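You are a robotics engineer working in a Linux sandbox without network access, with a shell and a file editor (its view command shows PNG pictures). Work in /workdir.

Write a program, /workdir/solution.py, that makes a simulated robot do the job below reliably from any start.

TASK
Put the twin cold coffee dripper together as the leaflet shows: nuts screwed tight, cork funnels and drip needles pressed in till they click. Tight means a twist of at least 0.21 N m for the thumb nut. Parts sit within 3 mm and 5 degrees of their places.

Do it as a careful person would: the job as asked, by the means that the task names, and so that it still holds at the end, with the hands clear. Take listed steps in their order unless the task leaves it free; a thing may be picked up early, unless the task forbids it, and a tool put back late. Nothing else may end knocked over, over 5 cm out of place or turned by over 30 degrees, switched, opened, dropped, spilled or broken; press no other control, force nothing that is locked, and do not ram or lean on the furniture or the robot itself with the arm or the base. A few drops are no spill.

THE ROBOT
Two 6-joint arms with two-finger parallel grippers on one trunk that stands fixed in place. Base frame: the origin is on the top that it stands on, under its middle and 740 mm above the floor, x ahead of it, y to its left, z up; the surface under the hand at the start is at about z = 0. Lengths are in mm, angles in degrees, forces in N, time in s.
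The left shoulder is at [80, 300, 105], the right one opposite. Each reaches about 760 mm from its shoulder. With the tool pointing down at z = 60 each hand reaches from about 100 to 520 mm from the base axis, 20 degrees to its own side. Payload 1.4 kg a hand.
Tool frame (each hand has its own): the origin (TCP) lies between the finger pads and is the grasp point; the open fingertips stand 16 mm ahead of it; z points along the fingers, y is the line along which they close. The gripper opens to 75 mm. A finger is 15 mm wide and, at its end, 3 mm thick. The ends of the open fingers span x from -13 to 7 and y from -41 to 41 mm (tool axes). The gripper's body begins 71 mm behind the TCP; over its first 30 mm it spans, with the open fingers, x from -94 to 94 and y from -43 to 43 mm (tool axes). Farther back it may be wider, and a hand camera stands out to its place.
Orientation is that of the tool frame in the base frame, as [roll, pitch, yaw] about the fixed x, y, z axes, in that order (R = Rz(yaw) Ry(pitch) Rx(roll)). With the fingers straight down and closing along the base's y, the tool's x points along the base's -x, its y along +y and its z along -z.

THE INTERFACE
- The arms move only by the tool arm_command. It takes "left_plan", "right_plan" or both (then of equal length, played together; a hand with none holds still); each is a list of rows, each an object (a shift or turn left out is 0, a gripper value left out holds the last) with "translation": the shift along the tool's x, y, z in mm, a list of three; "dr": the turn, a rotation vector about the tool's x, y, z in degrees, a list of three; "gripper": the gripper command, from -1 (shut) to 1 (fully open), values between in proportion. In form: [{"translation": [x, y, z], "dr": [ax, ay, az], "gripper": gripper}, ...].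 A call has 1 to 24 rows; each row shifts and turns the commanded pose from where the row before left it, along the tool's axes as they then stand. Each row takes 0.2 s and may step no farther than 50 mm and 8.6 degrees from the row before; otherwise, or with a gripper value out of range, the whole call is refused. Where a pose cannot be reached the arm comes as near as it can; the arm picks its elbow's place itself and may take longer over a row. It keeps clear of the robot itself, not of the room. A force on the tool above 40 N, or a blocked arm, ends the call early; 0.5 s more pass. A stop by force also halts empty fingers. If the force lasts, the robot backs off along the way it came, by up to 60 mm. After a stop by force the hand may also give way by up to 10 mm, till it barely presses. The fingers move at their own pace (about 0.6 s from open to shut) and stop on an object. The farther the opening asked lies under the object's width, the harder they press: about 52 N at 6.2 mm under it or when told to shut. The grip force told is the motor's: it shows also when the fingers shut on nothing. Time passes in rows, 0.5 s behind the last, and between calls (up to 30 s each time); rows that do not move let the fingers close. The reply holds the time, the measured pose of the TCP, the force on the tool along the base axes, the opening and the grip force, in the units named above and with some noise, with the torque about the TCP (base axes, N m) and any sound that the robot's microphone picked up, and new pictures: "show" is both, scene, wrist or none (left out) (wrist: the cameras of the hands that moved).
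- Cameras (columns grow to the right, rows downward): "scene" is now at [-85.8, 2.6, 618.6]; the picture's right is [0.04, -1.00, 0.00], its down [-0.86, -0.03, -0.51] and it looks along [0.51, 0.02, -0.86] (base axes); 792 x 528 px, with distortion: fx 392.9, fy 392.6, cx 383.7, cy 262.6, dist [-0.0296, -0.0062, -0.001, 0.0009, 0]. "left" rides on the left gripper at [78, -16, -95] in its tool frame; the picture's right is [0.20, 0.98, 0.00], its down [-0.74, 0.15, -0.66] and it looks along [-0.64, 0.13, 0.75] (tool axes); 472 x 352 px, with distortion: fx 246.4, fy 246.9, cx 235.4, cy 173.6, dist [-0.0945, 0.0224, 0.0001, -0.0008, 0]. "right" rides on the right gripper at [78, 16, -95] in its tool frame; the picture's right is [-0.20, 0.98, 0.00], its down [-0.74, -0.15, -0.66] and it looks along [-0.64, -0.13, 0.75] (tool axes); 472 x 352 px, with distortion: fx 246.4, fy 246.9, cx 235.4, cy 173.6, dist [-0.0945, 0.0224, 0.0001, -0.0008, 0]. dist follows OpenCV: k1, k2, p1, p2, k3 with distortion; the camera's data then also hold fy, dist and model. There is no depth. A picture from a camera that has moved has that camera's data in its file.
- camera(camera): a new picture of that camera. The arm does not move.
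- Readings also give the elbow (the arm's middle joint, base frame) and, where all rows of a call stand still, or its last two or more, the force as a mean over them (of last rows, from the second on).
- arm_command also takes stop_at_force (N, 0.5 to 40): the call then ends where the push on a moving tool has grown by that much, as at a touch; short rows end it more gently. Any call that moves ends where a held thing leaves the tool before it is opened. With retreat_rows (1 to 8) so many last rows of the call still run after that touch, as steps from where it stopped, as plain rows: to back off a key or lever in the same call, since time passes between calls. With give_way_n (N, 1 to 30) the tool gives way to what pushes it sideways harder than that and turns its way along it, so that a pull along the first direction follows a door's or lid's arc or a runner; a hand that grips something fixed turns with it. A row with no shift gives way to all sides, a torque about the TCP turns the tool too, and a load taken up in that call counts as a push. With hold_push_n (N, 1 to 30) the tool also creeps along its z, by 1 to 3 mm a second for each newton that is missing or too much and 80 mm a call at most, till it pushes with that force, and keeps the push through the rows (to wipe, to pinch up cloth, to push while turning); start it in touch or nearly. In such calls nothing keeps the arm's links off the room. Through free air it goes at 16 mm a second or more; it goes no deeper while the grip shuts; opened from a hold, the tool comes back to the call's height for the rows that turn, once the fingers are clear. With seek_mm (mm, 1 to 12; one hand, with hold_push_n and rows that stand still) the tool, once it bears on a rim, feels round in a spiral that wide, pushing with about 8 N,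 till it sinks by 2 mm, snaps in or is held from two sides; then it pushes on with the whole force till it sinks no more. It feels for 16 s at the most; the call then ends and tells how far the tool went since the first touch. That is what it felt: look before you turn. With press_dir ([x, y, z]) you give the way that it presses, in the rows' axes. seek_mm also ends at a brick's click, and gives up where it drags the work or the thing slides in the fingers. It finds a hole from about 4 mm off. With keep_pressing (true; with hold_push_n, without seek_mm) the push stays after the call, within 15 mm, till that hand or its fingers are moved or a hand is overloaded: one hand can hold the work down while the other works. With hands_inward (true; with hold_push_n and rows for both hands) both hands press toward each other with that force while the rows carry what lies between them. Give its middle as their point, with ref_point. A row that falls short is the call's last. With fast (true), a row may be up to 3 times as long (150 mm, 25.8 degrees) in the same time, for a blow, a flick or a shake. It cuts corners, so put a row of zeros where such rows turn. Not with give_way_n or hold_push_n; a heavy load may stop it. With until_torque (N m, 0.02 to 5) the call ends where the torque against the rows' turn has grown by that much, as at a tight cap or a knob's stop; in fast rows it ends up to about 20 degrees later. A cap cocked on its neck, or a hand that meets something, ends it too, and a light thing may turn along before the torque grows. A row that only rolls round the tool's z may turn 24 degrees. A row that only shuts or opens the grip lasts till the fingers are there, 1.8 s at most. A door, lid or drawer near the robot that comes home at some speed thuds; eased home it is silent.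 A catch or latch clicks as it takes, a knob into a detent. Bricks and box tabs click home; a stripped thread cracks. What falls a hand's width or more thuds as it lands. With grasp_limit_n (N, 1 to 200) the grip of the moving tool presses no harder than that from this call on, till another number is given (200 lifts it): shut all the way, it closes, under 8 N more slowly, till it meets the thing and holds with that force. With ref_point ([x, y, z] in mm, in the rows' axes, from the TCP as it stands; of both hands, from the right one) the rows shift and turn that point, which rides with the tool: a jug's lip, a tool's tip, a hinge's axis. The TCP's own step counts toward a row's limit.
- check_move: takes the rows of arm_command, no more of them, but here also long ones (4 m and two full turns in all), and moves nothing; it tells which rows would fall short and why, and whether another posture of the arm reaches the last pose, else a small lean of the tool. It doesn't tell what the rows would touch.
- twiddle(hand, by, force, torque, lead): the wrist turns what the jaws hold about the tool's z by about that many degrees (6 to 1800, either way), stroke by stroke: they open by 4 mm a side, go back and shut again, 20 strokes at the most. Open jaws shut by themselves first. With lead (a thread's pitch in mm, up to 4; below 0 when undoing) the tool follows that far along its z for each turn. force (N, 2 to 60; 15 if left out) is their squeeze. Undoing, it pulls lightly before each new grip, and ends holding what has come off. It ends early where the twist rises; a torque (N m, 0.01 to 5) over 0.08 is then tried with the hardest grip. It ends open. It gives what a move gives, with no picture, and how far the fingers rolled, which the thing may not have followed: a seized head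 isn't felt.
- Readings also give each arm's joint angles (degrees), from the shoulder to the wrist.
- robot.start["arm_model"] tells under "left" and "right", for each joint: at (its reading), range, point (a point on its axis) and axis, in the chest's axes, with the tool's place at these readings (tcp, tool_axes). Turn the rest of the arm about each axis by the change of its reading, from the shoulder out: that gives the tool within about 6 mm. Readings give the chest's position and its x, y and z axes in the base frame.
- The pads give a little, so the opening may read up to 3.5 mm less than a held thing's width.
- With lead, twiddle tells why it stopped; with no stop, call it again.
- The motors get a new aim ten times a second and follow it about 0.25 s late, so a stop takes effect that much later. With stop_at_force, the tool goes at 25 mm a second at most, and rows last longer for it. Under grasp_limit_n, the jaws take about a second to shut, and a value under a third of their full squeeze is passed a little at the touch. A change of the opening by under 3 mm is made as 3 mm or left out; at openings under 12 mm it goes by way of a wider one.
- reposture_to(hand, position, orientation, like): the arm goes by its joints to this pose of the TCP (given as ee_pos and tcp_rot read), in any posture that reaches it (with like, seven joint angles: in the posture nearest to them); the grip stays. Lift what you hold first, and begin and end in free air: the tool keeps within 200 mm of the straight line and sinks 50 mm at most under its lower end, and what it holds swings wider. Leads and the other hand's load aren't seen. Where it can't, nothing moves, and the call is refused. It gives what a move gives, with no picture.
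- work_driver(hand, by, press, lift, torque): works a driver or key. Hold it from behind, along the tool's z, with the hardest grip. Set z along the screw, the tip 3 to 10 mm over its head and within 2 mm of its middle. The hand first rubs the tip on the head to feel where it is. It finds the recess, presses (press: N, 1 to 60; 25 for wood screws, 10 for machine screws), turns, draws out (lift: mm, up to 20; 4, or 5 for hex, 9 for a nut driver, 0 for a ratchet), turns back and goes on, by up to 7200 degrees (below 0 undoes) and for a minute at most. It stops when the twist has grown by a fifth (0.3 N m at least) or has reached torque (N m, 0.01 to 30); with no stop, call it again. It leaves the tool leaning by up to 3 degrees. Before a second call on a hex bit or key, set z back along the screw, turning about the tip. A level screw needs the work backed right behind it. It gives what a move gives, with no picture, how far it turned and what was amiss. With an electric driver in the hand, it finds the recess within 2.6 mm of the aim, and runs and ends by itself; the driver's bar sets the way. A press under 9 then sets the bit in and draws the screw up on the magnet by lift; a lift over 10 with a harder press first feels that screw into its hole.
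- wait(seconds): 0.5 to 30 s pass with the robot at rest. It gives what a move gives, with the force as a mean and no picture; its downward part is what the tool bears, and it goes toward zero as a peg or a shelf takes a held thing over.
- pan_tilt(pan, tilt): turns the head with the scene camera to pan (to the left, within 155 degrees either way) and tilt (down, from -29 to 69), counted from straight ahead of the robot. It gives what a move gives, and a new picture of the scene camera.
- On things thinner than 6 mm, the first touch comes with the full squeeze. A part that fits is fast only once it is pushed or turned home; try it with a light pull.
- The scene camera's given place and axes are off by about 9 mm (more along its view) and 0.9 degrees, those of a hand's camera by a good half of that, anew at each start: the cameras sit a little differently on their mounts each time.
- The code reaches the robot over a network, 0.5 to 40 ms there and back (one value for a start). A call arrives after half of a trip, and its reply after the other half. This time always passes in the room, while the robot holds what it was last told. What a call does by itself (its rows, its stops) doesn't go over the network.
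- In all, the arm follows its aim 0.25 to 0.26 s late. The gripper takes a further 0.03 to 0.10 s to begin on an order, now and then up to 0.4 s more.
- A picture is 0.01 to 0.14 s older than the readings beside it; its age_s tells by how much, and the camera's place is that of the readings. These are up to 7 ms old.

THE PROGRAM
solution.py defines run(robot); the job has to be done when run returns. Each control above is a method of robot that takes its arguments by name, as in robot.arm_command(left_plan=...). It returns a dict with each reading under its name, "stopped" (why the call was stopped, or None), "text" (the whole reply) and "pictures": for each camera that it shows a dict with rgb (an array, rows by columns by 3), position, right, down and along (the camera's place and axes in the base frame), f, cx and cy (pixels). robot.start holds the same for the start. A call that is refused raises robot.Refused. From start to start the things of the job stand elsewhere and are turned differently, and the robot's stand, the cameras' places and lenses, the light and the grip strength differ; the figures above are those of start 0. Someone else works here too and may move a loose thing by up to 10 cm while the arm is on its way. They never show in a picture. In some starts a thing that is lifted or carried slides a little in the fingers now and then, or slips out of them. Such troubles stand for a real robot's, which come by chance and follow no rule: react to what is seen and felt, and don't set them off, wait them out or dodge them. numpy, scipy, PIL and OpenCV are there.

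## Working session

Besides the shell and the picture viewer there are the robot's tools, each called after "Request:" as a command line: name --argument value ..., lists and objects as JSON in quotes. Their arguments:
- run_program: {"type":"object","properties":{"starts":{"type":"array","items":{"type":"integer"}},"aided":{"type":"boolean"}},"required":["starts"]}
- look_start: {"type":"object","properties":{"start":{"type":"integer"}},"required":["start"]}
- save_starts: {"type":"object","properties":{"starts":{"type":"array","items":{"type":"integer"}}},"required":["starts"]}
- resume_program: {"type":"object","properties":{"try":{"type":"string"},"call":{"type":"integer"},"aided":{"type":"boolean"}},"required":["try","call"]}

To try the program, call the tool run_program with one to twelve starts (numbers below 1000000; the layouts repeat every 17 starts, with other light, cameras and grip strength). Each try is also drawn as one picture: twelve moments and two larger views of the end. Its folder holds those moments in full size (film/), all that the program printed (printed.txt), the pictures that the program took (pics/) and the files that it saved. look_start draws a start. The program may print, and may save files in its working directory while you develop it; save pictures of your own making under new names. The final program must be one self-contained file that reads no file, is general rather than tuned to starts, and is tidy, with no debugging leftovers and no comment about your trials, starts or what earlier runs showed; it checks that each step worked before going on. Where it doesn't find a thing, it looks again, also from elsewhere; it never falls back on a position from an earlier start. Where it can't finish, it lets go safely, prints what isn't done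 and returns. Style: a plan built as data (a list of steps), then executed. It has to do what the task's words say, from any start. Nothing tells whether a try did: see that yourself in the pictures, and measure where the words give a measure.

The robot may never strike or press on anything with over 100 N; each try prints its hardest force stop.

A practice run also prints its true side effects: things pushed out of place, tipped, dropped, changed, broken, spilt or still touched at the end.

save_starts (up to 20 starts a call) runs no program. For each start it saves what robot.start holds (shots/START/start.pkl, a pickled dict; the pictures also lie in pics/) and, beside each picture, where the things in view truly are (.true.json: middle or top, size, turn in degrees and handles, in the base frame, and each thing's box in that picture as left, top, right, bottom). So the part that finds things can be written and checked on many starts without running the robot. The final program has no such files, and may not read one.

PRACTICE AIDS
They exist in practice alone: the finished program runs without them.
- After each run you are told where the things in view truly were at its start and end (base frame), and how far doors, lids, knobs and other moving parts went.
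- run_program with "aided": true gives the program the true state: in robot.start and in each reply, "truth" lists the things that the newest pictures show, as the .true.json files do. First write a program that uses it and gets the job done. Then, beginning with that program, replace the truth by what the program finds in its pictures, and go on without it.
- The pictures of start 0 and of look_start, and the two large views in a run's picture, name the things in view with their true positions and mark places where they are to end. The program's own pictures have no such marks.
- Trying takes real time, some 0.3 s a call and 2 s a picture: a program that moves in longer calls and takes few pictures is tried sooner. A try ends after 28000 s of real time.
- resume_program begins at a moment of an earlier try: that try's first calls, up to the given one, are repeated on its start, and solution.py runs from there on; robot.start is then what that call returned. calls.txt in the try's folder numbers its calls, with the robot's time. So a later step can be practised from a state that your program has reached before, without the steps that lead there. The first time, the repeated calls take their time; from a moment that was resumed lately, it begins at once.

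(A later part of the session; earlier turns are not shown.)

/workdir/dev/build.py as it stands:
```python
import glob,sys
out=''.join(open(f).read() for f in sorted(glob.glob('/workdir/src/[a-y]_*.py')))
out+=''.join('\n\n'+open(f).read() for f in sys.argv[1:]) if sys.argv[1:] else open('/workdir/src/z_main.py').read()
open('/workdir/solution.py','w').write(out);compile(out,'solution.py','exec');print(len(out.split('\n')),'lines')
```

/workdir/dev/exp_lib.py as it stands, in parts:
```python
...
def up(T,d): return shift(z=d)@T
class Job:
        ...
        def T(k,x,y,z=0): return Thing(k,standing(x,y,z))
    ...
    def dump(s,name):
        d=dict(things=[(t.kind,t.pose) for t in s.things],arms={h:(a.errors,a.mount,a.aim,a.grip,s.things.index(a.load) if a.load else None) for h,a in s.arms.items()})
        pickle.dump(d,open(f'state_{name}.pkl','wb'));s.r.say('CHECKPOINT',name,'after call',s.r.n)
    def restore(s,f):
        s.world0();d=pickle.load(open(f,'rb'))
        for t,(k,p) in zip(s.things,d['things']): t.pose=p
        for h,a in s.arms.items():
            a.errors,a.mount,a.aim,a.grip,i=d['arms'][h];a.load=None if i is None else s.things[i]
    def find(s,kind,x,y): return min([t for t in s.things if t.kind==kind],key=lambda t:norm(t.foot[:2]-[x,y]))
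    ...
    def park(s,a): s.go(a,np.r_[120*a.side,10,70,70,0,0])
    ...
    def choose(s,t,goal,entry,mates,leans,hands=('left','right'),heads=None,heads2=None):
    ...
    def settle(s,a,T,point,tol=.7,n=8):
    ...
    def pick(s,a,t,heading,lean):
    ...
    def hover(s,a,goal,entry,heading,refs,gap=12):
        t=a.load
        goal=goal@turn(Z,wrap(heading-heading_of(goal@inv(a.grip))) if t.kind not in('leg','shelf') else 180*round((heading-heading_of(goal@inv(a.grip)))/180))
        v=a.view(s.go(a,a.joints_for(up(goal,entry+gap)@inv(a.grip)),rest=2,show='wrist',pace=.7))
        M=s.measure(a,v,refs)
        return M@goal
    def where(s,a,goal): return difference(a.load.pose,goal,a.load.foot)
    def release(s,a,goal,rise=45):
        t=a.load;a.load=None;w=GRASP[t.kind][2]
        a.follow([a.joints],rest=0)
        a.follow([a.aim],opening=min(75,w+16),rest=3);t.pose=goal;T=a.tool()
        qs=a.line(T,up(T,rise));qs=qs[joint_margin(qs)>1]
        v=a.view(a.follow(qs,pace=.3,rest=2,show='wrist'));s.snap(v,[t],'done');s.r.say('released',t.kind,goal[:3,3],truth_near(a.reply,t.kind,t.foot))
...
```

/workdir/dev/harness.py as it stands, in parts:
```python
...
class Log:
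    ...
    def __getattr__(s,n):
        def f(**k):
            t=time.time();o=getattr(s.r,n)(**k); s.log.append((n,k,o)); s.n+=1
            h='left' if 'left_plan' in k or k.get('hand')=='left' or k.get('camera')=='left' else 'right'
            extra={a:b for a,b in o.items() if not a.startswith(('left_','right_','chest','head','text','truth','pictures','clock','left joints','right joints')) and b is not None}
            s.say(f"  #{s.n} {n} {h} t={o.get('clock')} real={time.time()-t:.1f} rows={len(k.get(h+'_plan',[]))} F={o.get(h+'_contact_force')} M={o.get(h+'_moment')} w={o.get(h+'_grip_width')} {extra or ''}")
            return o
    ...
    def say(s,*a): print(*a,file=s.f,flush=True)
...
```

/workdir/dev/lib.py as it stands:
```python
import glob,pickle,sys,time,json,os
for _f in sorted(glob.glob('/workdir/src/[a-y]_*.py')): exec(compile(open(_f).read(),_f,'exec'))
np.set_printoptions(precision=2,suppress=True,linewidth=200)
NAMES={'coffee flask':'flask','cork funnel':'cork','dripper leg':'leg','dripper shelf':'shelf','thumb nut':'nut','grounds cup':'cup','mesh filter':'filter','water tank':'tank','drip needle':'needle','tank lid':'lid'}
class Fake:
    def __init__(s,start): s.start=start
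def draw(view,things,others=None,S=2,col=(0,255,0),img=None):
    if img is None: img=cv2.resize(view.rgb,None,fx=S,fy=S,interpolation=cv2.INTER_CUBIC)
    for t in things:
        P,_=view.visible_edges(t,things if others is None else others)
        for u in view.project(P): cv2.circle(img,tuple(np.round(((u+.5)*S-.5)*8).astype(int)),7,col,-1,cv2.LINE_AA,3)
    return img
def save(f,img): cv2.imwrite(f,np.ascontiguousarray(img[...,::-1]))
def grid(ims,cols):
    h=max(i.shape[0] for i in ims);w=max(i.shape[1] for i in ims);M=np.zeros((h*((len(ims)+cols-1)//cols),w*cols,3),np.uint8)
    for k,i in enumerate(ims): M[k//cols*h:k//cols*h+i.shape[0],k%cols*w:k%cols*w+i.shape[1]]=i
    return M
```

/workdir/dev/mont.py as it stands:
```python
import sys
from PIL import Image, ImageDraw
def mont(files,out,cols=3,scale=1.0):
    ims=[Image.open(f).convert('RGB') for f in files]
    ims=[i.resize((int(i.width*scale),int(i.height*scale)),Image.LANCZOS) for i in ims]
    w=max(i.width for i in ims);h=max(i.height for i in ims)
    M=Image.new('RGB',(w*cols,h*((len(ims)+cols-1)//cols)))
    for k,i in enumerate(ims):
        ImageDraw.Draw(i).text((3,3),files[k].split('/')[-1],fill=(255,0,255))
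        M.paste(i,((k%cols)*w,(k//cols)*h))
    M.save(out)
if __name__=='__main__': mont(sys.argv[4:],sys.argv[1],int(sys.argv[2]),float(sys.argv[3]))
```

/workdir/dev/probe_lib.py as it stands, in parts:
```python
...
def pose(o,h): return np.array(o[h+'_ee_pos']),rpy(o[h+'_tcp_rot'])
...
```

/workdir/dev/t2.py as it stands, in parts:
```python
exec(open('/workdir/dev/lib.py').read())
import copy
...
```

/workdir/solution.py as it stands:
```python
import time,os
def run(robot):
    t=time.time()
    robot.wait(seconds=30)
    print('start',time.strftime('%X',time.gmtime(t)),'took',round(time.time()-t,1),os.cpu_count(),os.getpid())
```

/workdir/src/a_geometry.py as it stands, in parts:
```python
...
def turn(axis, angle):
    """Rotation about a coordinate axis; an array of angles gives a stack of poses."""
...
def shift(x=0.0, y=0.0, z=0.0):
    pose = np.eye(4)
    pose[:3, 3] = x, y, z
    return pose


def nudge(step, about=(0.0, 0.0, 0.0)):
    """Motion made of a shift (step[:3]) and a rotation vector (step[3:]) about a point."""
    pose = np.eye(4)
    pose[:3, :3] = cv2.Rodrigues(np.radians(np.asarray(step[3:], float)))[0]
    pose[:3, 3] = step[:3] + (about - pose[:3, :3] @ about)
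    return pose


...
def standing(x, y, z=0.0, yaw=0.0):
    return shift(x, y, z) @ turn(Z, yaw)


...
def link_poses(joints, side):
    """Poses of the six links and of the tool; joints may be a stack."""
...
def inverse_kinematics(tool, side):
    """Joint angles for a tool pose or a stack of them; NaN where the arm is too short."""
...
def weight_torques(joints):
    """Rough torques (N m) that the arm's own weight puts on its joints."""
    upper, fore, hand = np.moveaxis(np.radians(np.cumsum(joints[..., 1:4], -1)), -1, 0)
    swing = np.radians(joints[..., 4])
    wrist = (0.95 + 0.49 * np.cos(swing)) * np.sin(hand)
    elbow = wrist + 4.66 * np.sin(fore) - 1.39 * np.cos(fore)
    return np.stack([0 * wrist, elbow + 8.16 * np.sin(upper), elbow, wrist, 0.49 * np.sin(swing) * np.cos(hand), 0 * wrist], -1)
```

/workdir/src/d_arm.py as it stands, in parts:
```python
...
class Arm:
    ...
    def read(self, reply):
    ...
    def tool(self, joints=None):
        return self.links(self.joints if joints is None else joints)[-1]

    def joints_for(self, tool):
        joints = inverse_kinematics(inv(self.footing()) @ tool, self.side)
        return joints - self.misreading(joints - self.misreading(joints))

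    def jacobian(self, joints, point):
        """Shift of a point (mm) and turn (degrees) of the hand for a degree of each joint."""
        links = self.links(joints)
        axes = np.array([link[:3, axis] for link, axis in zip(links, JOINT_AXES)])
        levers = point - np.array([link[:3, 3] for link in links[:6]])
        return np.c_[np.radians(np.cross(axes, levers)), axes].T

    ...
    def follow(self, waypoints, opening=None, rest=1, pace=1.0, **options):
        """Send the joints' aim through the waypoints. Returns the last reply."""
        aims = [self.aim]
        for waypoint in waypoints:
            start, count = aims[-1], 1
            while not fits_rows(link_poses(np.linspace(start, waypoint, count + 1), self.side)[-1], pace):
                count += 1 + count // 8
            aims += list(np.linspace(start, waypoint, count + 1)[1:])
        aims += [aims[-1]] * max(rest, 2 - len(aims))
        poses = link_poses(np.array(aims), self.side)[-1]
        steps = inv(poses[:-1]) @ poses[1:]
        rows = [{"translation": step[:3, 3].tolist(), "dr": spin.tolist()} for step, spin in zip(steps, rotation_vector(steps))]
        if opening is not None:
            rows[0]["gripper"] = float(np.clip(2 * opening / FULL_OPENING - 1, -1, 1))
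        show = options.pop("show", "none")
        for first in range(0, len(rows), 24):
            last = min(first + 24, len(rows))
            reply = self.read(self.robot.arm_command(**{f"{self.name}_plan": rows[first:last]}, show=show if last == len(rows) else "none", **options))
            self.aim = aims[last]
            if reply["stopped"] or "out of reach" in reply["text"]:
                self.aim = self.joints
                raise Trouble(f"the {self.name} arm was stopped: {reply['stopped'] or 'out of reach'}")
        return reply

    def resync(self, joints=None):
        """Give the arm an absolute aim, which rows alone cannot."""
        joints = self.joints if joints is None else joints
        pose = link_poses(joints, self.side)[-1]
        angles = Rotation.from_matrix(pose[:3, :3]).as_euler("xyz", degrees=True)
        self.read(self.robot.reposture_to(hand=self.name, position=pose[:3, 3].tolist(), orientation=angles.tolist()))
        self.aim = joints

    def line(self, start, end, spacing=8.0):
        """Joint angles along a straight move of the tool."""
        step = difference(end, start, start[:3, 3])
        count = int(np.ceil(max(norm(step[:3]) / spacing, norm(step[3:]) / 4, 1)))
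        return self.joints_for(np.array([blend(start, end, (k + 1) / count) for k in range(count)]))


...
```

Request:
run_program --starts '[1,2,3,4]' --aided true

```text
start 1: the program ran to its end; ended at 31 s after 1 calls; force stops 0; side effects: none; picture: runs/012_start1/film.png
truly, at the start (base frame, mm): dripper shelf middle [245.0, 70.0, 17.0], turned -90.0 degrees; dripper leg middle [490.0, 120.0, 76.0], turned -90.0 degrees; coffee flask middle [147.0, 184.0, 36.0], turned -118.0 degrees; grounds cup middle [475.0, 242.0, 34.0], turned -118.0 degrees; mesh filter middle [391.0, 309.0, 30.0], turned 91.0 degrees; water tank middle [492.0, 355.0, 48.0], turned 171.0 degrees; dripper leg middle [490.0, 20.0, 76.0], turned -90.0 degrees; coffee flask middle [131.0, -148.0, 36.0], turned -85.0 degrees; grounds cup middle [316.0, -143.0, 34.0], turned -120.0 degrees; mesh filter middle [425.0, -168.0, 30.0], turned -16.0 degrees; water tank middle [473.0, -77.0, 48.0], turned -8.0 degrees; tank lid middle [291.0, -237.0, 8.0], turned -163.0 degrees; cork funnel middle [284.0, 276.0, 8.0], turned 101.0 degrees; thumb nut middle [199.0, 304.0, 8.0], turned 66.0 degrees; drip needle middle [230.0, -117.0, 52.0], turned 90.0 degrees; cork funnel middle [619.0, -220.0, 8.0], turned -66.0 degrees
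truly, at the end (base frame, mm): dripper shelf middle [245.0, 70.0, 17.0], turned -90.0 degrees; dripper leg middle [490.0, 120.0, 76.0], turned -90.0 degrees; coffee flask middle [147.0, 184.0, 36.0], turned -118.0 degrees; grounds cup middle [475.0, 242.0, 34.0], turned -118.0 degrees; mesh filter middle [391.0, 309.0, 30.0], turned 91.0 degrees; water tank middle [492.0, 355.0, 48.0], turned 171.0 degrees; dripper leg middle [490.0, 20.0, 76.0], turned -90.0 degrees; coffee flask middle [131.0, -148.0, 36.0], turned -85.0 degrees; grounds cup middle [316.0, -143.0, 34.0], turned -120.0 degrees; mesh filter middle [425.0, -168.0, 30.0], turned -16.0 degrees; water tank middle [473.0, -77.0, 48.0], turned -8.0 degrees; tank lid middle [291.0, -237.0, 8.0], turned -163.0 degrees; cork funnel middle [284.0, 276.0, 8.0], turned 101.0 degrees; thumb nut middle [199.0, 304.0, 8.0], turned 66.0 degrees; drip needle middle [230.0, -117.0, 52.0], turned 90.0 degrees; cork funnel middle [619.0, -220.0, 8.0], turned -66.0 degrees
start 11:49:51 took 23.0 2 2156

start 2: the program ran to its end; ended at 31 s after 1 calls; force stops 0; side effects: none; picture: runs/012_start2/film.png
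truly, at the start (base frame, mm): dripper shelf middle [245.0, 70.0, 17.0], turned -90.0 degrees; dripper leg middle [490.0, 120.0, 76.0], turned -90.0 degrees; coffee flask middle [132.0, 145.0, 36.0], turned 112.0 degrees; grounds cup middle [560.0, 452.0, 34.0], turned -27.0 degrees; mesh filter middle [481.0, 207.0, 30.0], turned 110.0 degrees; water tank middle [289.0, 406.0, 48.0], turned -1.0 degrees; tank lid middle [273.0, 300.0, 8.0], turned -64.0 degrees; dripper leg middle [490.0, 20.0, 76.0], turned -90.0 degrees; coffee flask middle [673.0, -226.0, 36.0], turned 113.0 degrees; grounds cup middle [480.0, -226.0, 34.0], turned 100.0 degrees; mesh filter middle [576.0, -207.0, 30.0], turned 156.0 degrees; water tank middle [334.0, -258.0, 48.0], turned -173.0 degrees; tank lid middle [372.0, -126.0, 8.0], turned 105.0 degrees; cork funnel middle [166.0, 247.0, 8.0], turned -10.0 degrees; thumb nut middle [455.0, 301.0, 8.0], turned -140.0 degrees; drip needle middle [230.0, -117.0, 52.0], turned 90.0 degrees
truly, at the end (base frame, mm): dripper shelf middle [245.0, 70.0, 17.0], turned -90.0 degrees; dripper leg middle [490.0, 120.0, 76.0], turned -90.0 degrees; coffee flask middle [132.0, 145.0, 36.0], turned 112.0 degrees; grounds cup middle [560.0, 452.0, 34.0], turned -27.0 degrees; mesh filter middle [481.0, 207.0, 30.0], turned 110.0 degrees; water tank middle [289.0, 406.0, 48.0], turned -1.0 degrees; tank lid middle [273.0, 300.0, 8.0], turned -64.0 degrees; dripper leg middle [490.0, 20.0, 76.0], turned -90.0 degrees; coffee flask middle [673.0, -226.0, 36.0], turned 113.0 degrees; grounds cup middle [480.0, -226.0, 34.0], turned 100.0 degrees; mesh filter middle [576.0, -207.0, 30.0], turned 156.0 degrees; water tank middle [334.0, -258.0,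 48.0], turned -173.0 degrees; tank lid middle [372.0, -126.0, 8.0], turned 105.0 degrees; cork funnel middle [166.0, 247.0, 8.0], turned -10.0 degrees; thumb nut middle [455.0, 301.0, 8.0], turned -140.0 degrees; drip needle middle [230.0, -117.0, 52.0], turned 90.0 degrees
start 11:49:48 took 25.2 2 2148

start 3: the program ran to its end; ended at 31 s after 1 calls; force stops 0; side effects: none; picture: runs/012_start3/film.png
truly, at the start (base frame, mm): dripper shelf middle [245.0, 270.0, 17.0], turned -90.0 degrees; dripper leg middle [490.0, 320.0, 76.0], turned -90.0 degrees; coffee flask middle [464.0, 511.0, 36.0], turned -108.0 degrees; grounds cup middle [537.0, 651.0, 34.0], turned 123.0 degrees; mesh filter middle [361.0, 496.0, 30.0], turned 90.0 degrees; water tank middle [549.0, 530.0, 48.0], turned 88.0 degrees; tank lid middle [484.0, 407.0, 8.0], turned -155.0 degrees; dripper leg middle [490.0, 220.0, 76.0], turned -90.0 degrees; coffee flask middle [314.0, -58.0, 36.0], turned 2.0 degrees; grounds cup middle [407.0, -22.0, 34.0], turned -90.0 degrees; mesh filter middle [141.0, -57.0, 30.0], turned 78.0 degrees; water tank middle [485.0, 17.0, 48.0], turned 166.0 degrees; tank lid middle [610.0, -41.0, 8.0], turned 166.0 degrees; cork funnel middle [193.0, 475.0, 8.0], turned 160.0 degrees; drip needle middle [230.0, 83.0, 52.0], turned 90.0 degrees; cork funnel middle [392.0, 58.0, 8.0], turned 76.0 degrees
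truly, at the end (base frame, mm): dripper shelf middle [245.0, 270.0, 17.0], turned -90.0 degrees; dripper leg middle [490.0, 320.0, 76.0], turned -90.0 degrees; coffee flask middle [464.0, 511.0, 36.0], turned -108.0 degrees; grounds cup middle [537.0, 651.0, 34.0], turned 123.0 degrees; mesh filter middle [361.0, 496.0, 30.0], turned 90.0 degrees; water tank middle [549.0, 530.0, 48.0], turned 88.0 degrees; tank lid middle [484.0, 407.0, 8.0], turned -155.0 degrees; dripper leg middle [490.0, 220.0, 76.0], turned -90.0 degrees; coffee flask middle [314.0, -58.0, 36.0], turned 2.0 degrees; grounds cup middle [407.0, -22.0, 34.0], turned -90.0 degrees; mesh filter middle [141.0, -57.0, 30.0], turned 78.0 degrees; water tank middle [485.0, 17.0, 48.0], turned 166.0 degrees; tank lid middle [610.0, -41.0, 8.0], turned 166.0 degrees; cork funnel middle [193.0, 475.0, 8.0], turned 160.0 degrees; drip needle middle [230.0, 83.0, 52.0], turned 90.0 degrees; cork funnel middle [392.0, 58.0, 8.0], turned 76.0 degrees
start 11:49:52 took 22.0 2 2164

start 4: the program ran to its end; ended at 31 s after 1 calls; force stops 0; side effects: none; picture: runs/012_start4/film.png
truly, at the start (base frame, mm): dripper shelf middle [245.0, -80.0, 17.0], turned -90.0 degrees; dripper leg middle [490.0, -30.0, 76.0], turned -90.0 degrees; coffee flask middle [274.0, 268.0, 36.0], turned 177.0 degrees; grounds cup middle [497.0, 208.0, 34.0], turned -56.0 degrees; mesh filter middle [482.0, 76.0, 30.0], turned -47.0 degrees; water tank middle [660.0, 225.0, 48.0], turned 151.0 degrees; tank lid middle [389.0, 198.0, 8.0], turned 87.0 degrees; dripper leg middle [490.0, -130.0, 76.0], turned -90.0 degrees; coffee flask middle [167.0, -215.0, 36.0], turned 7.0 degrees; grounds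 cup middle [380.0, -333.0, 34.0], turned -174.0 degrees; mesh filter middle [668.0, -372.0, 30.0], turned 4.0 degrees; water tank middle [479.0, -393.0, 48.0], turned 137.0 degrees; tank lid middle [482.0, -277.0, 8.0], turned 91.0 degrees; cork funnel middle [147.0, 57.0, 8.0], turned -114.0 degrees; thumb nut middle [148.0, 136.0, 8.0], turned -143.0 degrees; drip needle middle [230.0, -267.0, 52.0], turned 90.0 degrees
truly, at the end (base frame, mm): dripper shelf middle [245.0, -80.0, 17.0], turned -90.0 degrees; dripper leg middle [490.0, -30.0, 76.0], turned -90.0 degrees; coffee flask middle [274.0, 268.0, 36.0], turned 177.0 degrees; grounds cup middle [497.0, 208.0, 34.0], turned -56.0 degrees; mesh filter middle [482.0, 76.0, 30.0], turned -47.0 degrees; water tank middle [660.0, 225.0, 48.0], turned 151.0 degrees; tank lid middle [389.0, 198.0, 8.0], turned 87.0 degrees; dripper leg middle [490.0, -130.0, 76.0], turned -90.0 degrees; coffee flask middle [167.0, -215.0, 36.0], turned 7.0 degrees; grounds cup middle [380.0, -333.0, 34.0], turned -174.0 degrees; mesh filter middle [668.0, -372.0, 30.0], turned 4.0 degrees; water tank middle [479.0, -393.0, 48.0], turned 137.0 degrees; tank lid middle [482.0, -277.0, 8.0], turned 91.0 degrees; cork funnel middle [147.0, 57.0, 8.0], turned -114.0 degrees; thumb nut middle [148.0, 136.0, 8.0], turned -143.0 degrees; drip needle middle [230.0, -267.0, 52.0], turned 90.0 degrees
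start 11:49:54 took 22.3 2 2172
```

```bash
cd /workdir; cat runs/01[2-5]*/printed.txt
```

```text
start 11:49:51 took 23.0 2 2156
start 11:49:48 took 25.2 2 2148
start 11:49:52 took 22.0 2 2164
start 11:49:54 took 22.3 2 2172
```

```bash
cd /workdir
ls runs/010_start0/; python3 dev/mont.py /tmp/m.png 2 0.75 runs/010_start0/v02* runs/010_start0/v07* runs/010_start0/v08* runs/010_start0/v09*
```

```text
calls.txt
film
film.png
log.pkl
log.txt
pics
printed.txt
solution.py
state_cork1.pkl
state_corkhover.pkl
state_flasks.pkl
v01_look.png
v02_hover.png
v03_done.png
v04_look.png
v05_hover.png
v06_done.png
v07_look.png
v08_hover.png
v09_done.png
```

View /tmp/m.png

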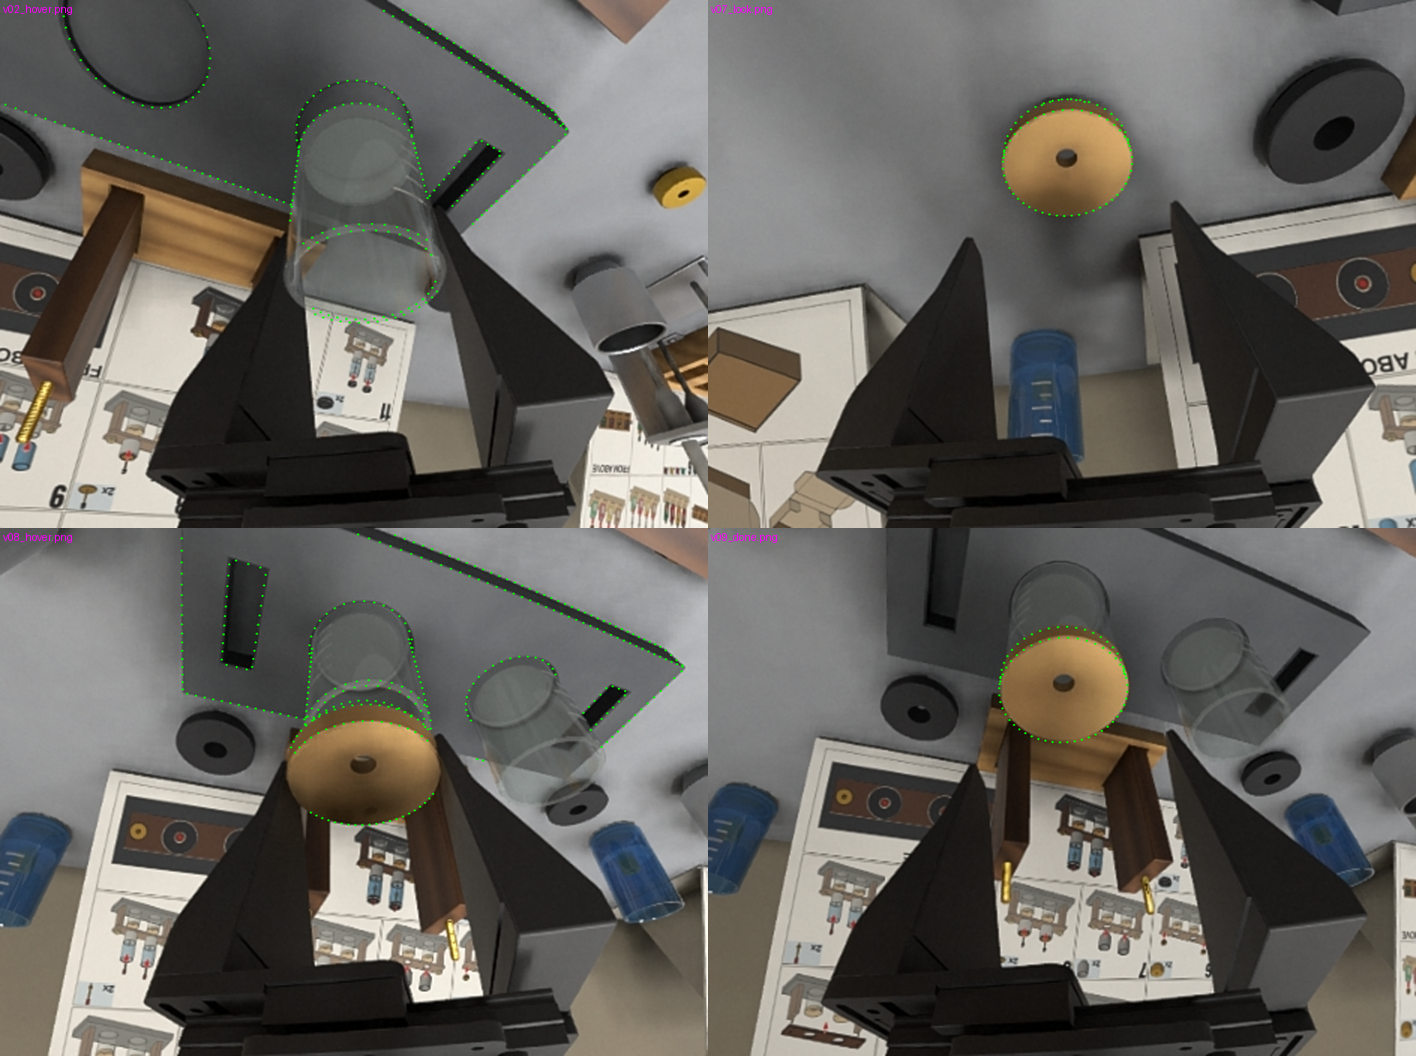

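```bash
cd /workdir; cat >> dev/exp_lib.py <<'EOF'
def insert(r,j,a,goal,entry,tol=.7,yaw=0,n=4,off=(0,0),seek=False):
    goal0=goal;goal=shift(*off)@goal
    G=lambda d:up(goal,d)@inv(a.grip)
    q0=a.joints_for(G(entry+3));dq=q0-a.joints
    a.follow([q0+np.where(np.abs(dq)>.2,np.sign(dq)*JOINT_FRICTION,0)],pace=.3,rest=0)
    j.settle(a,G(entry+3),up(goal,entry+3)[:3,3],tol,n)
    bias=a.aim-q0;dq=a.joints_for(G(entry-3))-q0
    bias=np.where(np.abs(dq)>.15,np.sign(dq)*JOINT_FRICTION,bias*.5)
    Q=lambda T:a.joints_for(T@inv(a.grip))+bias
    d=entry-6
    a.follow([Q(up(goal,z)) for z in np.linspace(entry+1,d,4)],pace=1,rest=0);w=j.where(a,goal0);r.say('first',w)
    for k in range(3):
        if w[2]<entry-2.2: break
        if seek:
            o=a.read(r.arm_command(**{a.name+'_plan':[{}]*3},hold_push_n=6,seek_mm=4,press_dir=list(a.tool()[:3,:3].T@-UP)));r.say([l for l in o['text'].split('\n') if ':' not in l or 'seek' in l or 'felt' in l]);a.resync()
        else:
            ph=np.arange(20)*2*np.pi/8;rad=np.linspace(2+2*k,5+2*k,20)
            a.follow([Q(shift(x*np.cos(p),x*np.sin(p),d)@goal@turn(Z,yaw*np.sin(p*.37))) for x,p in zip(rad,ph)]+[Q(up(goal,d))],rest=0)
        w=j.where(a,goal0);r.say('wiggle',w)
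    if entry>5:
        n=int(entry/3)+1;a.follow([Q(shift(1.5*np.cos(2.1*i),1.5*np.sin(2.1*i),z)@goal) for i,z in enumerate(np.linspace(d,-5,n))]+[Q(up(goal,-5))],rest=0);r.say('down',j.where(a,goal0))
    return bias
EOF
cat > dev/e2.py <<'EOF'
def experiment(r,j):
    j.restore('/workdir/runs/010_start0/state_cork1.pkl');L,R=j.arms['left'],j.arms['right']
    for y in (20,-80): j.find('flask',370,y).pose=standing(370,y-1,19)
    j.find('cork',370,-80).pose=standing(370,-81,83.4)
    for xy,y,hand in (((490,-80),-115,'right'),((490,20),115,'left')):
        t=j.find('leg',*xy);goal=j.base.pose@shift(0,y,4)
        a,lean,h1,h2=j.choose(t,goal,20,[j.base],[5,10,15,20,25,30],[hand],[0],[0])
        j.pick(a,t,h1,lean);g=j.hover(a,goal,20,h2,[j.base]);j.dump(f'leghover{y}');insert(r,j,a,g,20,yaw=1.5);j.release(a,goal);j.dump(f'leg{y}')
        if hand=='right': j.park(a)
    a=L;t=j.find('cork',106,101);fl=j.find('flask',370,20);goal=fl.pose@shift(0,0,72-7.6)
    a,lean,h1,h2=j.choose(t,goal,7.6,[fl],[10,20,30,40],['left'])
    j.pick(a,t,h1,lean);g=j.hover(a,goal,7.6,h2,[j.base,fl]);bias=insert(r,j,a,g,7.6,off=(2,0))
    q=a.joints;J=a.jacobian(q,g[:3,3])
    for F in (10,15,20,24,28,32):
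        o=a.follow([q+np.degrees(J[:3].T@(-UP*F))/JOINT_STIFFNESS]);r.say('press',F,j.where(a,g))
        if 'heard' in o: break
    j.release(a,goal);j.dump('cork2')
    t=j.find('shelf',245,-30);goal=j.base.pose@shift(0,0,122)
    a,lean,h1,h2=j.choose(t,goal,26,[],[5,10,15,20,25,30],['left'],[-90,90],[-90,90])
    j.pick(a,t,h1,lean);g=j.hover(a,goal,26,h2,[j.base]+[x for x in j.things if x.kind in('leg','cork')]);j.dump('shelfhover');insert(r,j,a,g,26,yaw=1);j.release(a,goal);j.dump('shelf')
EOF
python3 dev/build.py dev/harness.py dev/exp_lib.py dev/e2.py
```

```text
917 lines
```

Request:
resume_program --try "010_start0" --call 71 --aided true

```text
start 0: the program ran to its end; ended at 168 s after 15 calls; force stops 0; side effects: none; picture: runs/013_start0/film.png
truly, at the start (base frame, mm): dripper shelf middle [245.0, -30.0, 17.0], turned -90.0 degrees; dripper leg middle [490.0, 20.0, 76.0], turned -90.0 degrees; coffee flask middle [113.0, -52.0, 36.0], turned -65.0 degrees; grounds cup middle [398.0, 277.0, 34.0], turned -13.0 degrees; mesh filter middle [231.0, 335.0, 30.0], turned 12.0 degrees; water tank middle [506.0, 275.0, 48.0], turned -175.0 degrees; tank lid middle [464.0, 172.0, 8.0], turned 104.0 degrees; dripper leg middle [490.0, -80.0, 76.0], turned -90.0 degrees; coffee flask middle [235.0, -333.0, 36.0], turned -85.0 degrees; grounds cup middle [339.0, -254.0, 34.0], turned -24.0 degrees; mesh filter middle [132.0, -232.0, 30.0], turned -8.0 degrees; water tank middle [653.0, -326.0, 48.0], turned -99.0 degrees; tank lid middle [477.0, -155.0, 8.0], turned -170.0 degrees; cork funnel middle [106.0, 101.0, 8.0], turned 166.0 degrees; thumb nut middle [200.0, 244.0, 8.0], turned -12.0 degrees; drip needle middle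 [230.0, -217.0, 52.0], turned 90.0 degrees
truly, at the end (base frame, mm): dripper shelf middle [245.0, -30.0, 17.0], turned -90.0 degrees; dripper leg middle [490.0, 20.0, 76.0], turned -90.0 degrees; coffee flask middle [370.0, 19.0, 55.0], turned -95.0 degrees; grounds cup middle [398.0, 277.0, 34.0], turned -13.0 degrees; mesh filter middle [231.0, 335.0, 30.0], turned 12.0 degrees; water tank middle [506.0, 275.0, 48.0], turned -175.0 degrees; tank lid middle [464.0, 172.0, 8.0], turned 104.0 degrees; dripper leg middle [370.0, -145.0, 80.0], turned -90.0 degrees; coffee flask middle [370.0, -81.0, 55.0], turned -26.0 degrees; grounds cup middle [339.0, -254.0, 34.0], turned -24.0 degrees; mesh filter middle [132.0, -232.0, 30.0], turned -8.0 degrees; water tank middle [653.0, -326.0, 48.0], turned -99.0 degrees; tank lid middle [477.0, -155.0, 8.0], turned -170.0 degrees; cork funnel middle [106.0, 101.0, 8.0], turned 166.0 degrees; thumb nut middle [200.0, 244.0, 8.0], turned -12.0 degrees; drip needle middle [230.0, -217.0, 52.0], turned 90.0 degrees
CRASH
```

```bash
cd /workdir; ls -d runs/* | tail -1; cat $(ls -d runs/* | tail -1)/log.txt | sed 's/np.float64//g; s/arm_command//; s/real=[0-9.]* //' | cut -c1-300
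```

```text
runs/013_start0
choice ((65.59221141304127), 'right', 30, [((33.818084467939684), (0.0), (17.8), array([32.5, 32.5, 32.5])), ((33.774126945101585), (0.0), (38.2), array([16.9, 20.7, 31.8]))])
route 2 0.1
  #1  right t=136.6 rows=24 F=[2.6, 0.1, 3.2] M=[-0.08, 0.05, 0.0] w=39.7 
  #2  right t=138.4 rows=6 F=[-5.8, -3.4, -4.9] M=[0.05, -0.01, 0.03] w=39.7 
look leg [ 1.    1.13 -1.81 -0.    0.   -0.45] [0.87 0.12 0.84 0.   0.   0.26] (0.7063492063492064, 126) [491.   -78.87   2.19] ([490.0, -80.0, 76.0], [4.0, 148.0], -90.0, 0)
  #3  right t=141.2 rows=11 F=[4.8, 2.1, 1.3] M=[-0.01, 0.05, 0.04] w=39.7 
settle [[-0.4, -0.2, -1.3]] rot [ 0.29 -0.92 -0.1 ] lead [ 0.09 -0.81  0.31 -0.43  0.29  0.09]
  #4  right t=142.9 rows=5 F=[4.1, 2.3, 1.3] M=[-0.02, 0.02, 0.01] w=15.3 
gripped 15.3 52.2
  #5  right t=144.7 rows=6 F=[-3.9, -2.9, -2.9] M=[0.04, 0.0, -0.01] w=15.3 
route 5 0.2
  #6  right t=150.3 rows=24 F=[-0.2, 0.8, 0.5] M=[0.02, -0.03, 0.01] w=15.3 
  #7  right t=153.2 rows=12 F=[0.5, 0.4, 0.2] M=[-0.02, 0.04, 0.03] w=15.3 
inhand [-1.74 -0.43 -0.73 -0.29 -0.01 -0.31] [0.46 0.12 0.43 0.11 0.42 0.17] (0.9096385542168675, 166) centre [ 371.02 -144.26  112.55] tilt 0.3 ([369.0, -145.0, 112.0], [40.0, 184.0], -89.0, 1)
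refs [ 1.    0.06 -0.83  0.16 -0.19  0.3 ] [0.61 0.22 0.59 0.23 0.45 0.22] [[0.96, 76.0]]
CHECKPOINT leghover-115 after call 7
  #8  right t=154.1 rows=1 F=[0.3, 0.7, 0.8] M=[0.0, 0.08, -0.01] w=15.3 
settle [[0.6, 0.0, 0.1]] rot [ 0.01 -0.18  0.49] lead [ 0.06 -0.83  0.82 -0.86  0.3   0.02]
  #9  right t=155.4 rows=4 F=[1.2, 0.8, 0.2] M=[0.0, 0.07, 0.04] w=15.3 
first [ 1.28  1.06 14.58  0.02 -0.12 -0.48]
  #10  right t=157.6 rows=8 F=[1.1, 0.8, 8.3] M=[-0.09, 0.41, 0.04] w=15.3 
down [ 2.82  1.21  5.21  0.27 -0.89 -0.36]
  #11  right t=158.3 rows=1 F=[-1.5, -1.6, 0.7] M=[-0.02, 0.04, 0.01] w=15.3 
  #12  right t=159.8 rows=4 F=[-1.6, -1.8, -0.9] M=[-0.03, 0.01, 0.0] w=32.3 
  #13  right t=162.0 rows=8 F=[-1.7, -1.9, -1.4] M=[0.05, -0.02, 0.05] w=32.3 
released leg [ 370. -145.    4.] ([370.0, -145.0, 80.0], [8.0, 152.0], -90.0, 0)
CHECKPOINT leg-115 after call 13
route 2 0.0
  #14  right t=167.4 rows=24 F=[-0.1, -1.2, 0.4] M=[0.03, -0.06, 0.0] w=32.3 
  #15  right t=168.4 rows=2 F=[2.3, 3.4, -2.7] M=[0.0, 0.06, 0.0] w=32.3 
choice ((-355.42598469782746), 'left', 25, [((-387.4181811548473), (0.0), (-99.0), array([ 22.8, -99. , -99. ])), ((33.49219645701982), (0.0), (25.3), array([21.2, 28.1, 40.6]))])
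Traceback (most recent call last):
  File "solution.py", line 870, in run
    try: experiment(r,j)
         ~~~~~~~~~~^^^^^
  File "solution.py", line 903, in experiment
    a,lean,h1,h2=j.choose(t,goal,20,[j.base],[5,10,15,20,25,30],[hand],[0],[0])
                 ~~~~~~~~^^^^^^^^^^^^^^^^^^^^^^^^^^^^^^^^^^^^^^^^^^^^^^^^^^^^^^
  File "solution.py", line 820, in choose
    assert b[0]>-50
           ^^^^^^^^
AssertionError
```

```bash
cd /workdir; python3 - <<'EOF'
s=open('dev/e2.py').read()
s=s.replace("010_start0/state_cork1.pkl","013_start0/state_leg-115.pkl").replace("(((490,-80),-115,'right'),((490,20),115,'left'))","(((490,20),115,'left'),)").replace("shift(0,y,4)","shift(0,y,8)").replace("goal,20,","goal,16,").replace("g,20,","g,16,").replace("[5,10,15,20,25,30],[hand]","[25,30,35,40,45,50],[hand]").replace("shift(0,0,122)","shift(0,0,126)")
s=s.replace("    for xy,y,hand","    j.find('leg',370,-145).pose=standing(370,-145,8);j.park(R)\n    for xy,y,hand")
open('dev/e2.py','w').write(s)
EOF
python3 dev/build.py dev/harness.py dev/exp_lib.py dev/e2.py
cat > dev/last.sh <<'EOF'
cd /workdir; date; d=$(ls -d runs/* | tail -1); echo $d; cat $d/log.txt | sed 's/np.float64//g; s/arm_command//; s/real=[0-9.]* //' | { if [ "$1" = q ]; then grep -v '^  #.*w=[0-9.]* $'; else cat; fi; } | cut -c1-300
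EOF
```

```text
918 lines
```

Request:
resume_program --try "013_start0" --call 84 --aided true

```text
start 0: the program ran to its end; ended at 269 s after 57 calls; force stops 0; side effects: none; picture: runs/014_start0/film.png
truly, at the start (base frame, mm): dripper shelf middle [245.0, -30.0, 17.0], turned -90.0 degrees; dripper leg middle [490.0, 20.0, 76.0], turned -90.0 degrees; coffee flask middle [113.0, -52.0, 36.0], turned -65.0 degrees; grounds cup middle [398.0, 277.0, 34.0], turned -13.0 degrees; mesh filter middle [231.0, 335.0, 30.0], turned 12.0 degrees; water tank middle [506.0, 275.0, 48.0], turned -175.0 degrees; tank lid middle [464.0, 172.0, 8.0], turned 104.0 degrees; dripper leg middle [490.0, -80.0, 76.0], turned -90.0 degrees; coffee flask middle [235.0, -333.0, 36.0], turned -85.0 degrees; grounds cup middle [339.0, -254.0, 34.0], turned -24.0 degrees; mesh filter middle [132.0, -232.0, 30.0], turned -8.0 degrees; water tank middle [653.0, -326.0, 48.0], turned -99.0 degrees; tank lid middle [477.0, -155.0, 8.0], turned -170.0 degrees; cork funnel middle [106.0, 101.0, 8.0], turned 166.0 degrees; thumb nut middle [200.0, 244.0, 8.0], turned -12.0 degrees; drip needle middle [230.0, -217.0, 52.0], turned 90.0 degrees
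truly, at the end (base frame, mm): dripper shelf middle [372.0, -31.0, 116.0], turned -90.0 degrees; dripper leg middle [466.0, 84.0, 41.0], turned -94.0 degrees; coffee flask middle [371.0, 20.0, 55.0], turned -99.0 degrees; grounds cup middle [398.0, 277.0, 34.0], turned -13.0 degrees; mesh filter middle [231.0, 335.0, 30.0], turned 12.0 degrees; water tank middle [506.0, 275.0, 48.0], turned -175.0 degrees; tank lid middle [464.0, 172.0, 8.0], turned 104.0 degrees; dripper leg middle [370.0, -145.0, 80.0], turned -90.0 degrees; coffee flask middle [370.0, -81.0, 55.0], turned -26.0 degrees; grounds cup middle [339.0, -254.0, 34.0], turned -24.0 degrees; mesh filter middle [132.0, -232.0, 30.0], turned -8.0 degrees; water tank middle [653.0, -326.0, 48.0], turned -99.0 degrees; tank lid middle [477.0, -155.0, 8.0], turned -170.0 degrees; cork funnel middle [371.0, 20.0, 92.0], turned -165.0 degrees; thumb nut middle [200.0, 244.0, 8.0], turned -12.0 degrees; drip needle middle [230.0, -217.0, 52.0], turned 90.0 degrees
```

```bash
sh /workdir/dev/last.sh q; tail -5 /workdir/runs/013_start0/calls.txt
```

```text
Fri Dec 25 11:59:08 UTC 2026
runs/014_start0
route 2 0.1
choice ((63.34036887808254), 'left', 40, [((33.258006700346094), (0.0), (22.3), array([27.6, 52.2, 52.2])), ((33.08236217773645), (0.0), (43.7), array([22.2, 29.7, 40.8]))])
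route 2 0.1
look leg [ 0.01  1.91 -0.76  0.   -0.    0.33] [0.81 0.11 0.56 0.   0.   0.22] (0.8290598290598291, 117) [490.01  21.91   3.24] ([490.0, 20.0, 76.0], [4.0, 148.0], -90.0, 0)
settle [[-1.1, -2.1, -1.5], [0.0, -1.0, -1.7]] rot [-0.35 -0.68  0.  ] lead [ 0.22 -1.09  0.57 -0.5  -0.22 -0.19]
gripped 15.3 52.0
route 4 0.3
inhand [-1.39  0.3   1.43 -0.21 -0.95  0.21] [0.72 0.15 0.75 0.13 1.02 0.17] (0.7987421383647799, 159) centre [369.87  86.04 110.02] tilt 0.6 ([369.0, 86.0, 112.0], [39.0, 184.0], -90.0, 0)
refs [-0.91 -0.67  0.89  0.07  0.03 -0.07] [1.31 0.35 1.01 0.28 0.48 0.34] [[0.93, 60.0]]
CHECKPOINT leghover115 after call 9
settle [[-1.5, 2.2, -2.2], [-1.4, -0.3, -1.6], [0.8, -0.1, -0.3], [-2.1, 0.6, -0.9]] rot [-0.26 -0.45 -0.3 ] lead [ 0.17  0.01 -0.37 -0.62 -0.21  0.24]
first [-0.74 -0.19 12.77  0.02  0.25  0.13]
down [ 4.41 -0.49 11.6  -0.55 -1.61  0.16]
released leg [370.  85.   8.] ([466.0, 84.0, 41.0], [-8.0, 89.0], -94.0, 107)
CHECKPOINT leg115 after call 19
choice ((61.07688803163036), 'left', 10, [((31.579178701739043), (-70.0), (31.7), array([ 4.4, 23.9, 40.4])), ((29.49770932989132), (-40.0), (6.9), array([ 8.5, 10.7, 18.4]))])
route 2 0.0
look cork [-0.31 -1.02 -0.98 -0.    0.   -0.  ] [0.14 0.2  0.37 0.   0.   0.  ] (0.9552238805970149, 134) [105.69  99.98  -0.98] ([106.0, 101.0, 8.0], [0.0, 16.0], 166.0, 0)
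settle [[1.7, -2.2, 6.8], [-0.6, 0.1, 0.2]] rot [-0.59 -0.27 -0.  ] lead [-0.17  0.11  0.58 -0.33  0.1  -0.34]
gripped 54.6 52.4
route 2 0.0
inhand [-0.87  0.11  0.85 -0.07 -0.52  0.01] [0.36 0.13 0.51 0.33 0.42 0.5 ] (0.8617886178861789, 123) centre [369.03  19.67 112.67] tilt 0.8 ([369.0, 20.0, 114.0], [105.0, 122.0], -164.0, 1)
refs [-0.17  0.14 -0.67 -0.31 -0.51 -0.05] [0.17 0.11 0.23 0.08 0.11 0.06] [[0.87, 273.0], [0.94, 111.0]]
settle [[0.6, -1.7, 2.5], [-2.3, 2.5, -1.8], [0.9, -1.3, 1.2], [-1.4, 2.2, 0.4]] rot [ 0.15 -0.23  0.16] lead [-0.2  -0.09  0.64 -0.43 -0.02 -0.13]
first [ 3.8  -3.77  7.33 -0.83 -0.75 -0.35]
wiggle [ 2.18 -1.85  6.58 -0.69 -0.74 -0.33]
wiggle [ 1.13 -1.17  5.5  -0.81  0.01 -0.53]
wiggle [ 1.6  -0.46  5.89 -0.86 -0.2  -0.51]
down [ 1.18 -0.56  1.63 -0.47  0.12 -0.49]
press 10 [ 1.3   0.38  0.95 -0.08  0.43 -0.47]
press 15 [ 0.88  0.18  0.02 -0.02  0.51 -0.47]
  #38  left t=238.6 rows=2 F=[-0.5, -0.1, 18.8] M=[-0.08, -0.36, 0.01] w=54.6 {'heard': 'snap'}
press 20 [ 0.03  0.35 -1.55  0.24  0.67 -0.56]
released cork [370.   19.   83.4] ([371.0, 20.0, 92.0], [84.0, 100.0], -165.0, 0)
CHECKPOINT cork2 after call 41
choice ((63.93419387828385), 'left', 30, [((33.27799980211946), (-90.0), (49.8), array([ 7.9, 27.9, 36.3])), ((32.65619407616438), (-90.0), (10.0), array([19.2, 37.1, 55.5]))])
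route 3 0.1
look shelf [ 0.65  1.95  0.47 -0.    0.   -0.15] [0.05 0.23 0.14 0.   0.   0.05] (0.84593837535014, 357) [245.65 -28.05  12.47] ([245.0, -30.0, 17.0], [12.0, 22.0], -90.0, 0)
settle [[1.4, -2.0, 8.4], [-0.8, 0.1, -0.8]] rot [-0.48 -0.08  0.08] lead [0.25 0.26 0.18 0.06 0.39 0.24]
gripped 57.3 51.9
route 3 0.1
inhand [-1.58  0.08  1.52  0.23 -0.03 -0.17] [0.11 0.05 0.12 0.19 0.04 0.11] (0.8345864661654135, 399) centre [368.22 -27.86 167.1 ] tilt 1.3 ([369.0, -29.0, 167.0], [159.0, 174.0], -89.0, 1)
refs [0. 0. 0. 0. 0. 0.] [2.  2.  2.  0.5 0.5 0.5] [[0.0, 0.0], [0.0, 0.0], [0.0, 0.0], [0.0, 0.0], [0.0, 0.0]]
CHECKPOINT shelfhover after call 47
settle [[2.8, -2.1, -2.5], [-5.3, 4.3, -4.4], [-2.0, 0.8, -3.9], [0.4, -0.4, -2.3]] rot [-0.59 -0.8   0.08] lead [-0.01 -0.84  0.02 -0.41 -0.04 -0.1 ]
first [ 0.35 -0.53 16.22  0.4   0.61 -0.09]
down [ 1.23 -4.94 -1.28 -1.07  0.11 -0.39]
released shelf [370. -30. 126.] ([372.0, -31.0, 116.0], [93.0, 140.0], -90.0, 8)
CHECKPOINT shelf after call 57
82 158.3 s arm_command
83 159.8 s arm_command
84 162.0 s arm_command
85 167.4 s arm_command
86 168.4 s arm_command
```

```bash
cd /workdir; cat dev/plot.py; cat > dev/t3.py <<'EOF'
exec(open('/workdir/dev/lib.py').read())
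D=[]
for run,st in (('010',None),('013','010_start0/state_cork1'),('014','013_start0/state_leg-115')):
    log=pickle.load(open(f'/workdir/runs/{run}_start0/log.pkl','rb'));rb=Fake(log[0][2]);arms={h:Arm(rb,h) for h in SIDES}
    if st:
        d=pickle.load(open(f'/workdir/runs/{st}.pkl','rb'))
        for h in arms: arms[h].aim=d['arms'][h][2]
    for n,k,o in log[1:]:
        if n!='arm_command': continue
        h='left' if 'left_plan' in k else 'right';a=arms[h];T=link_poses(a.aim,a.side)[-1];q0=a.joints;a0=a.aim;prev=a0
        for r in k[h+'_plan']:
            if norm(r['translation'])>1e-6: prev=inverse_kinematics(T,a.side)
            T=T@nudge(np.r_[r['translation'],r['dr']])
        a.aim=inverse_kinematics(T,a.side);a.read(o)
        D.append((len(k[h+'_plan']),q0,a0,a.aim,a.joints,prev,abs(o[h+'_contact_force'][2]),a.side,weight_torques(a.joints)))
pickle.dump(D,open('/tmp/D.pkl','wb'))
ims=[]
for j in range(6):
    im=np.full((330,440,3),255,np.uint8);P=lambda x,y:(int(220+x*130),int(165-y*130))
    for g in np.arange(-1.5,1.6,.5): cv2.line(im,P(g,-2),P(g,2),(220,220,220));cv2.line(im,P(-2,g),P(2,g),(220,220,220))
    cv2.line(im,P(-2,-2),P(2,2),(200,200,200))
    for n,q0,a0,a1,q1,prev,F,side,tq in D:
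        if F>5: continue
        if n==1: cv2.circle(im,P(a1[j]-q0[j],q1[j]-q0[j]),2,(255,0,0) if side>0 else (0,0,255),-1)
        elif abs(a1[j]-prev[j])>.4: cv2.circle(im,P(np.sign(a1[j]-prev[j])*(1.35+min(abs(a1[j]-prev[j]),8)/25),a1[j]-q1[j]),2,(0,160,0),-1)
    cv2.putText(im,f'J{j+1}',(5,20),0,.6,(0,0,0));ims.append(im)
save('/tmp/m.png',grid(ims,3))
EOF
python3 dev/t3.py
```

```text
import numpy as np, cv2
def plot(series,w=600,h=260,title=''):
    im=np.full((h,w,3),255,np.uint8);al=np.concatenate([np.asarray(s,float) for s in series]);lo,hi=np.nanmin(al),np.nanmax(al);hi+=1e-6
    cols=[(0,0,0),(255,0,0),(0,160,0),(0,0,255),(200,0,200),(0,180,180),(255,140,0)]
    Y=lambda v:h-10-(v-lo)/(hi-lo)*(h-30)
    if lo<0<hi: cv2.line(im,(0,int(Y(0))),(w,int(Y(0))),(200,200,200))
    for k,s in enumerate(series):
        p=np.c_[np.linspace(40,w-5,len(s)),Y(np.asarray(s,float))].astype(np.int32);cv2.polylines(im,[p],False,cols[k%7],1,cv2.LINE_AA)
        for x in p: cv2.circle(im,tuple(x),1,cols[k%7],-1)
    cv2.putText(im,f'{hi:.1f}  {title}',(0,14),0,.45,(0,0,0));cv2.putText(im,f'{lo:.1f}',(0,h-4),0,.45,(0,0,0));return im
def grid(ims,cols,f):
    ims=list(ims)+[np.zeros_like(ims[0])]*(-len(ims)%cols);cv2.imwrite(f,np.vstack([np.hstack(ims[i:i+cols]) for i in range(0,len(ims),cols)])[...,::-1])
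```

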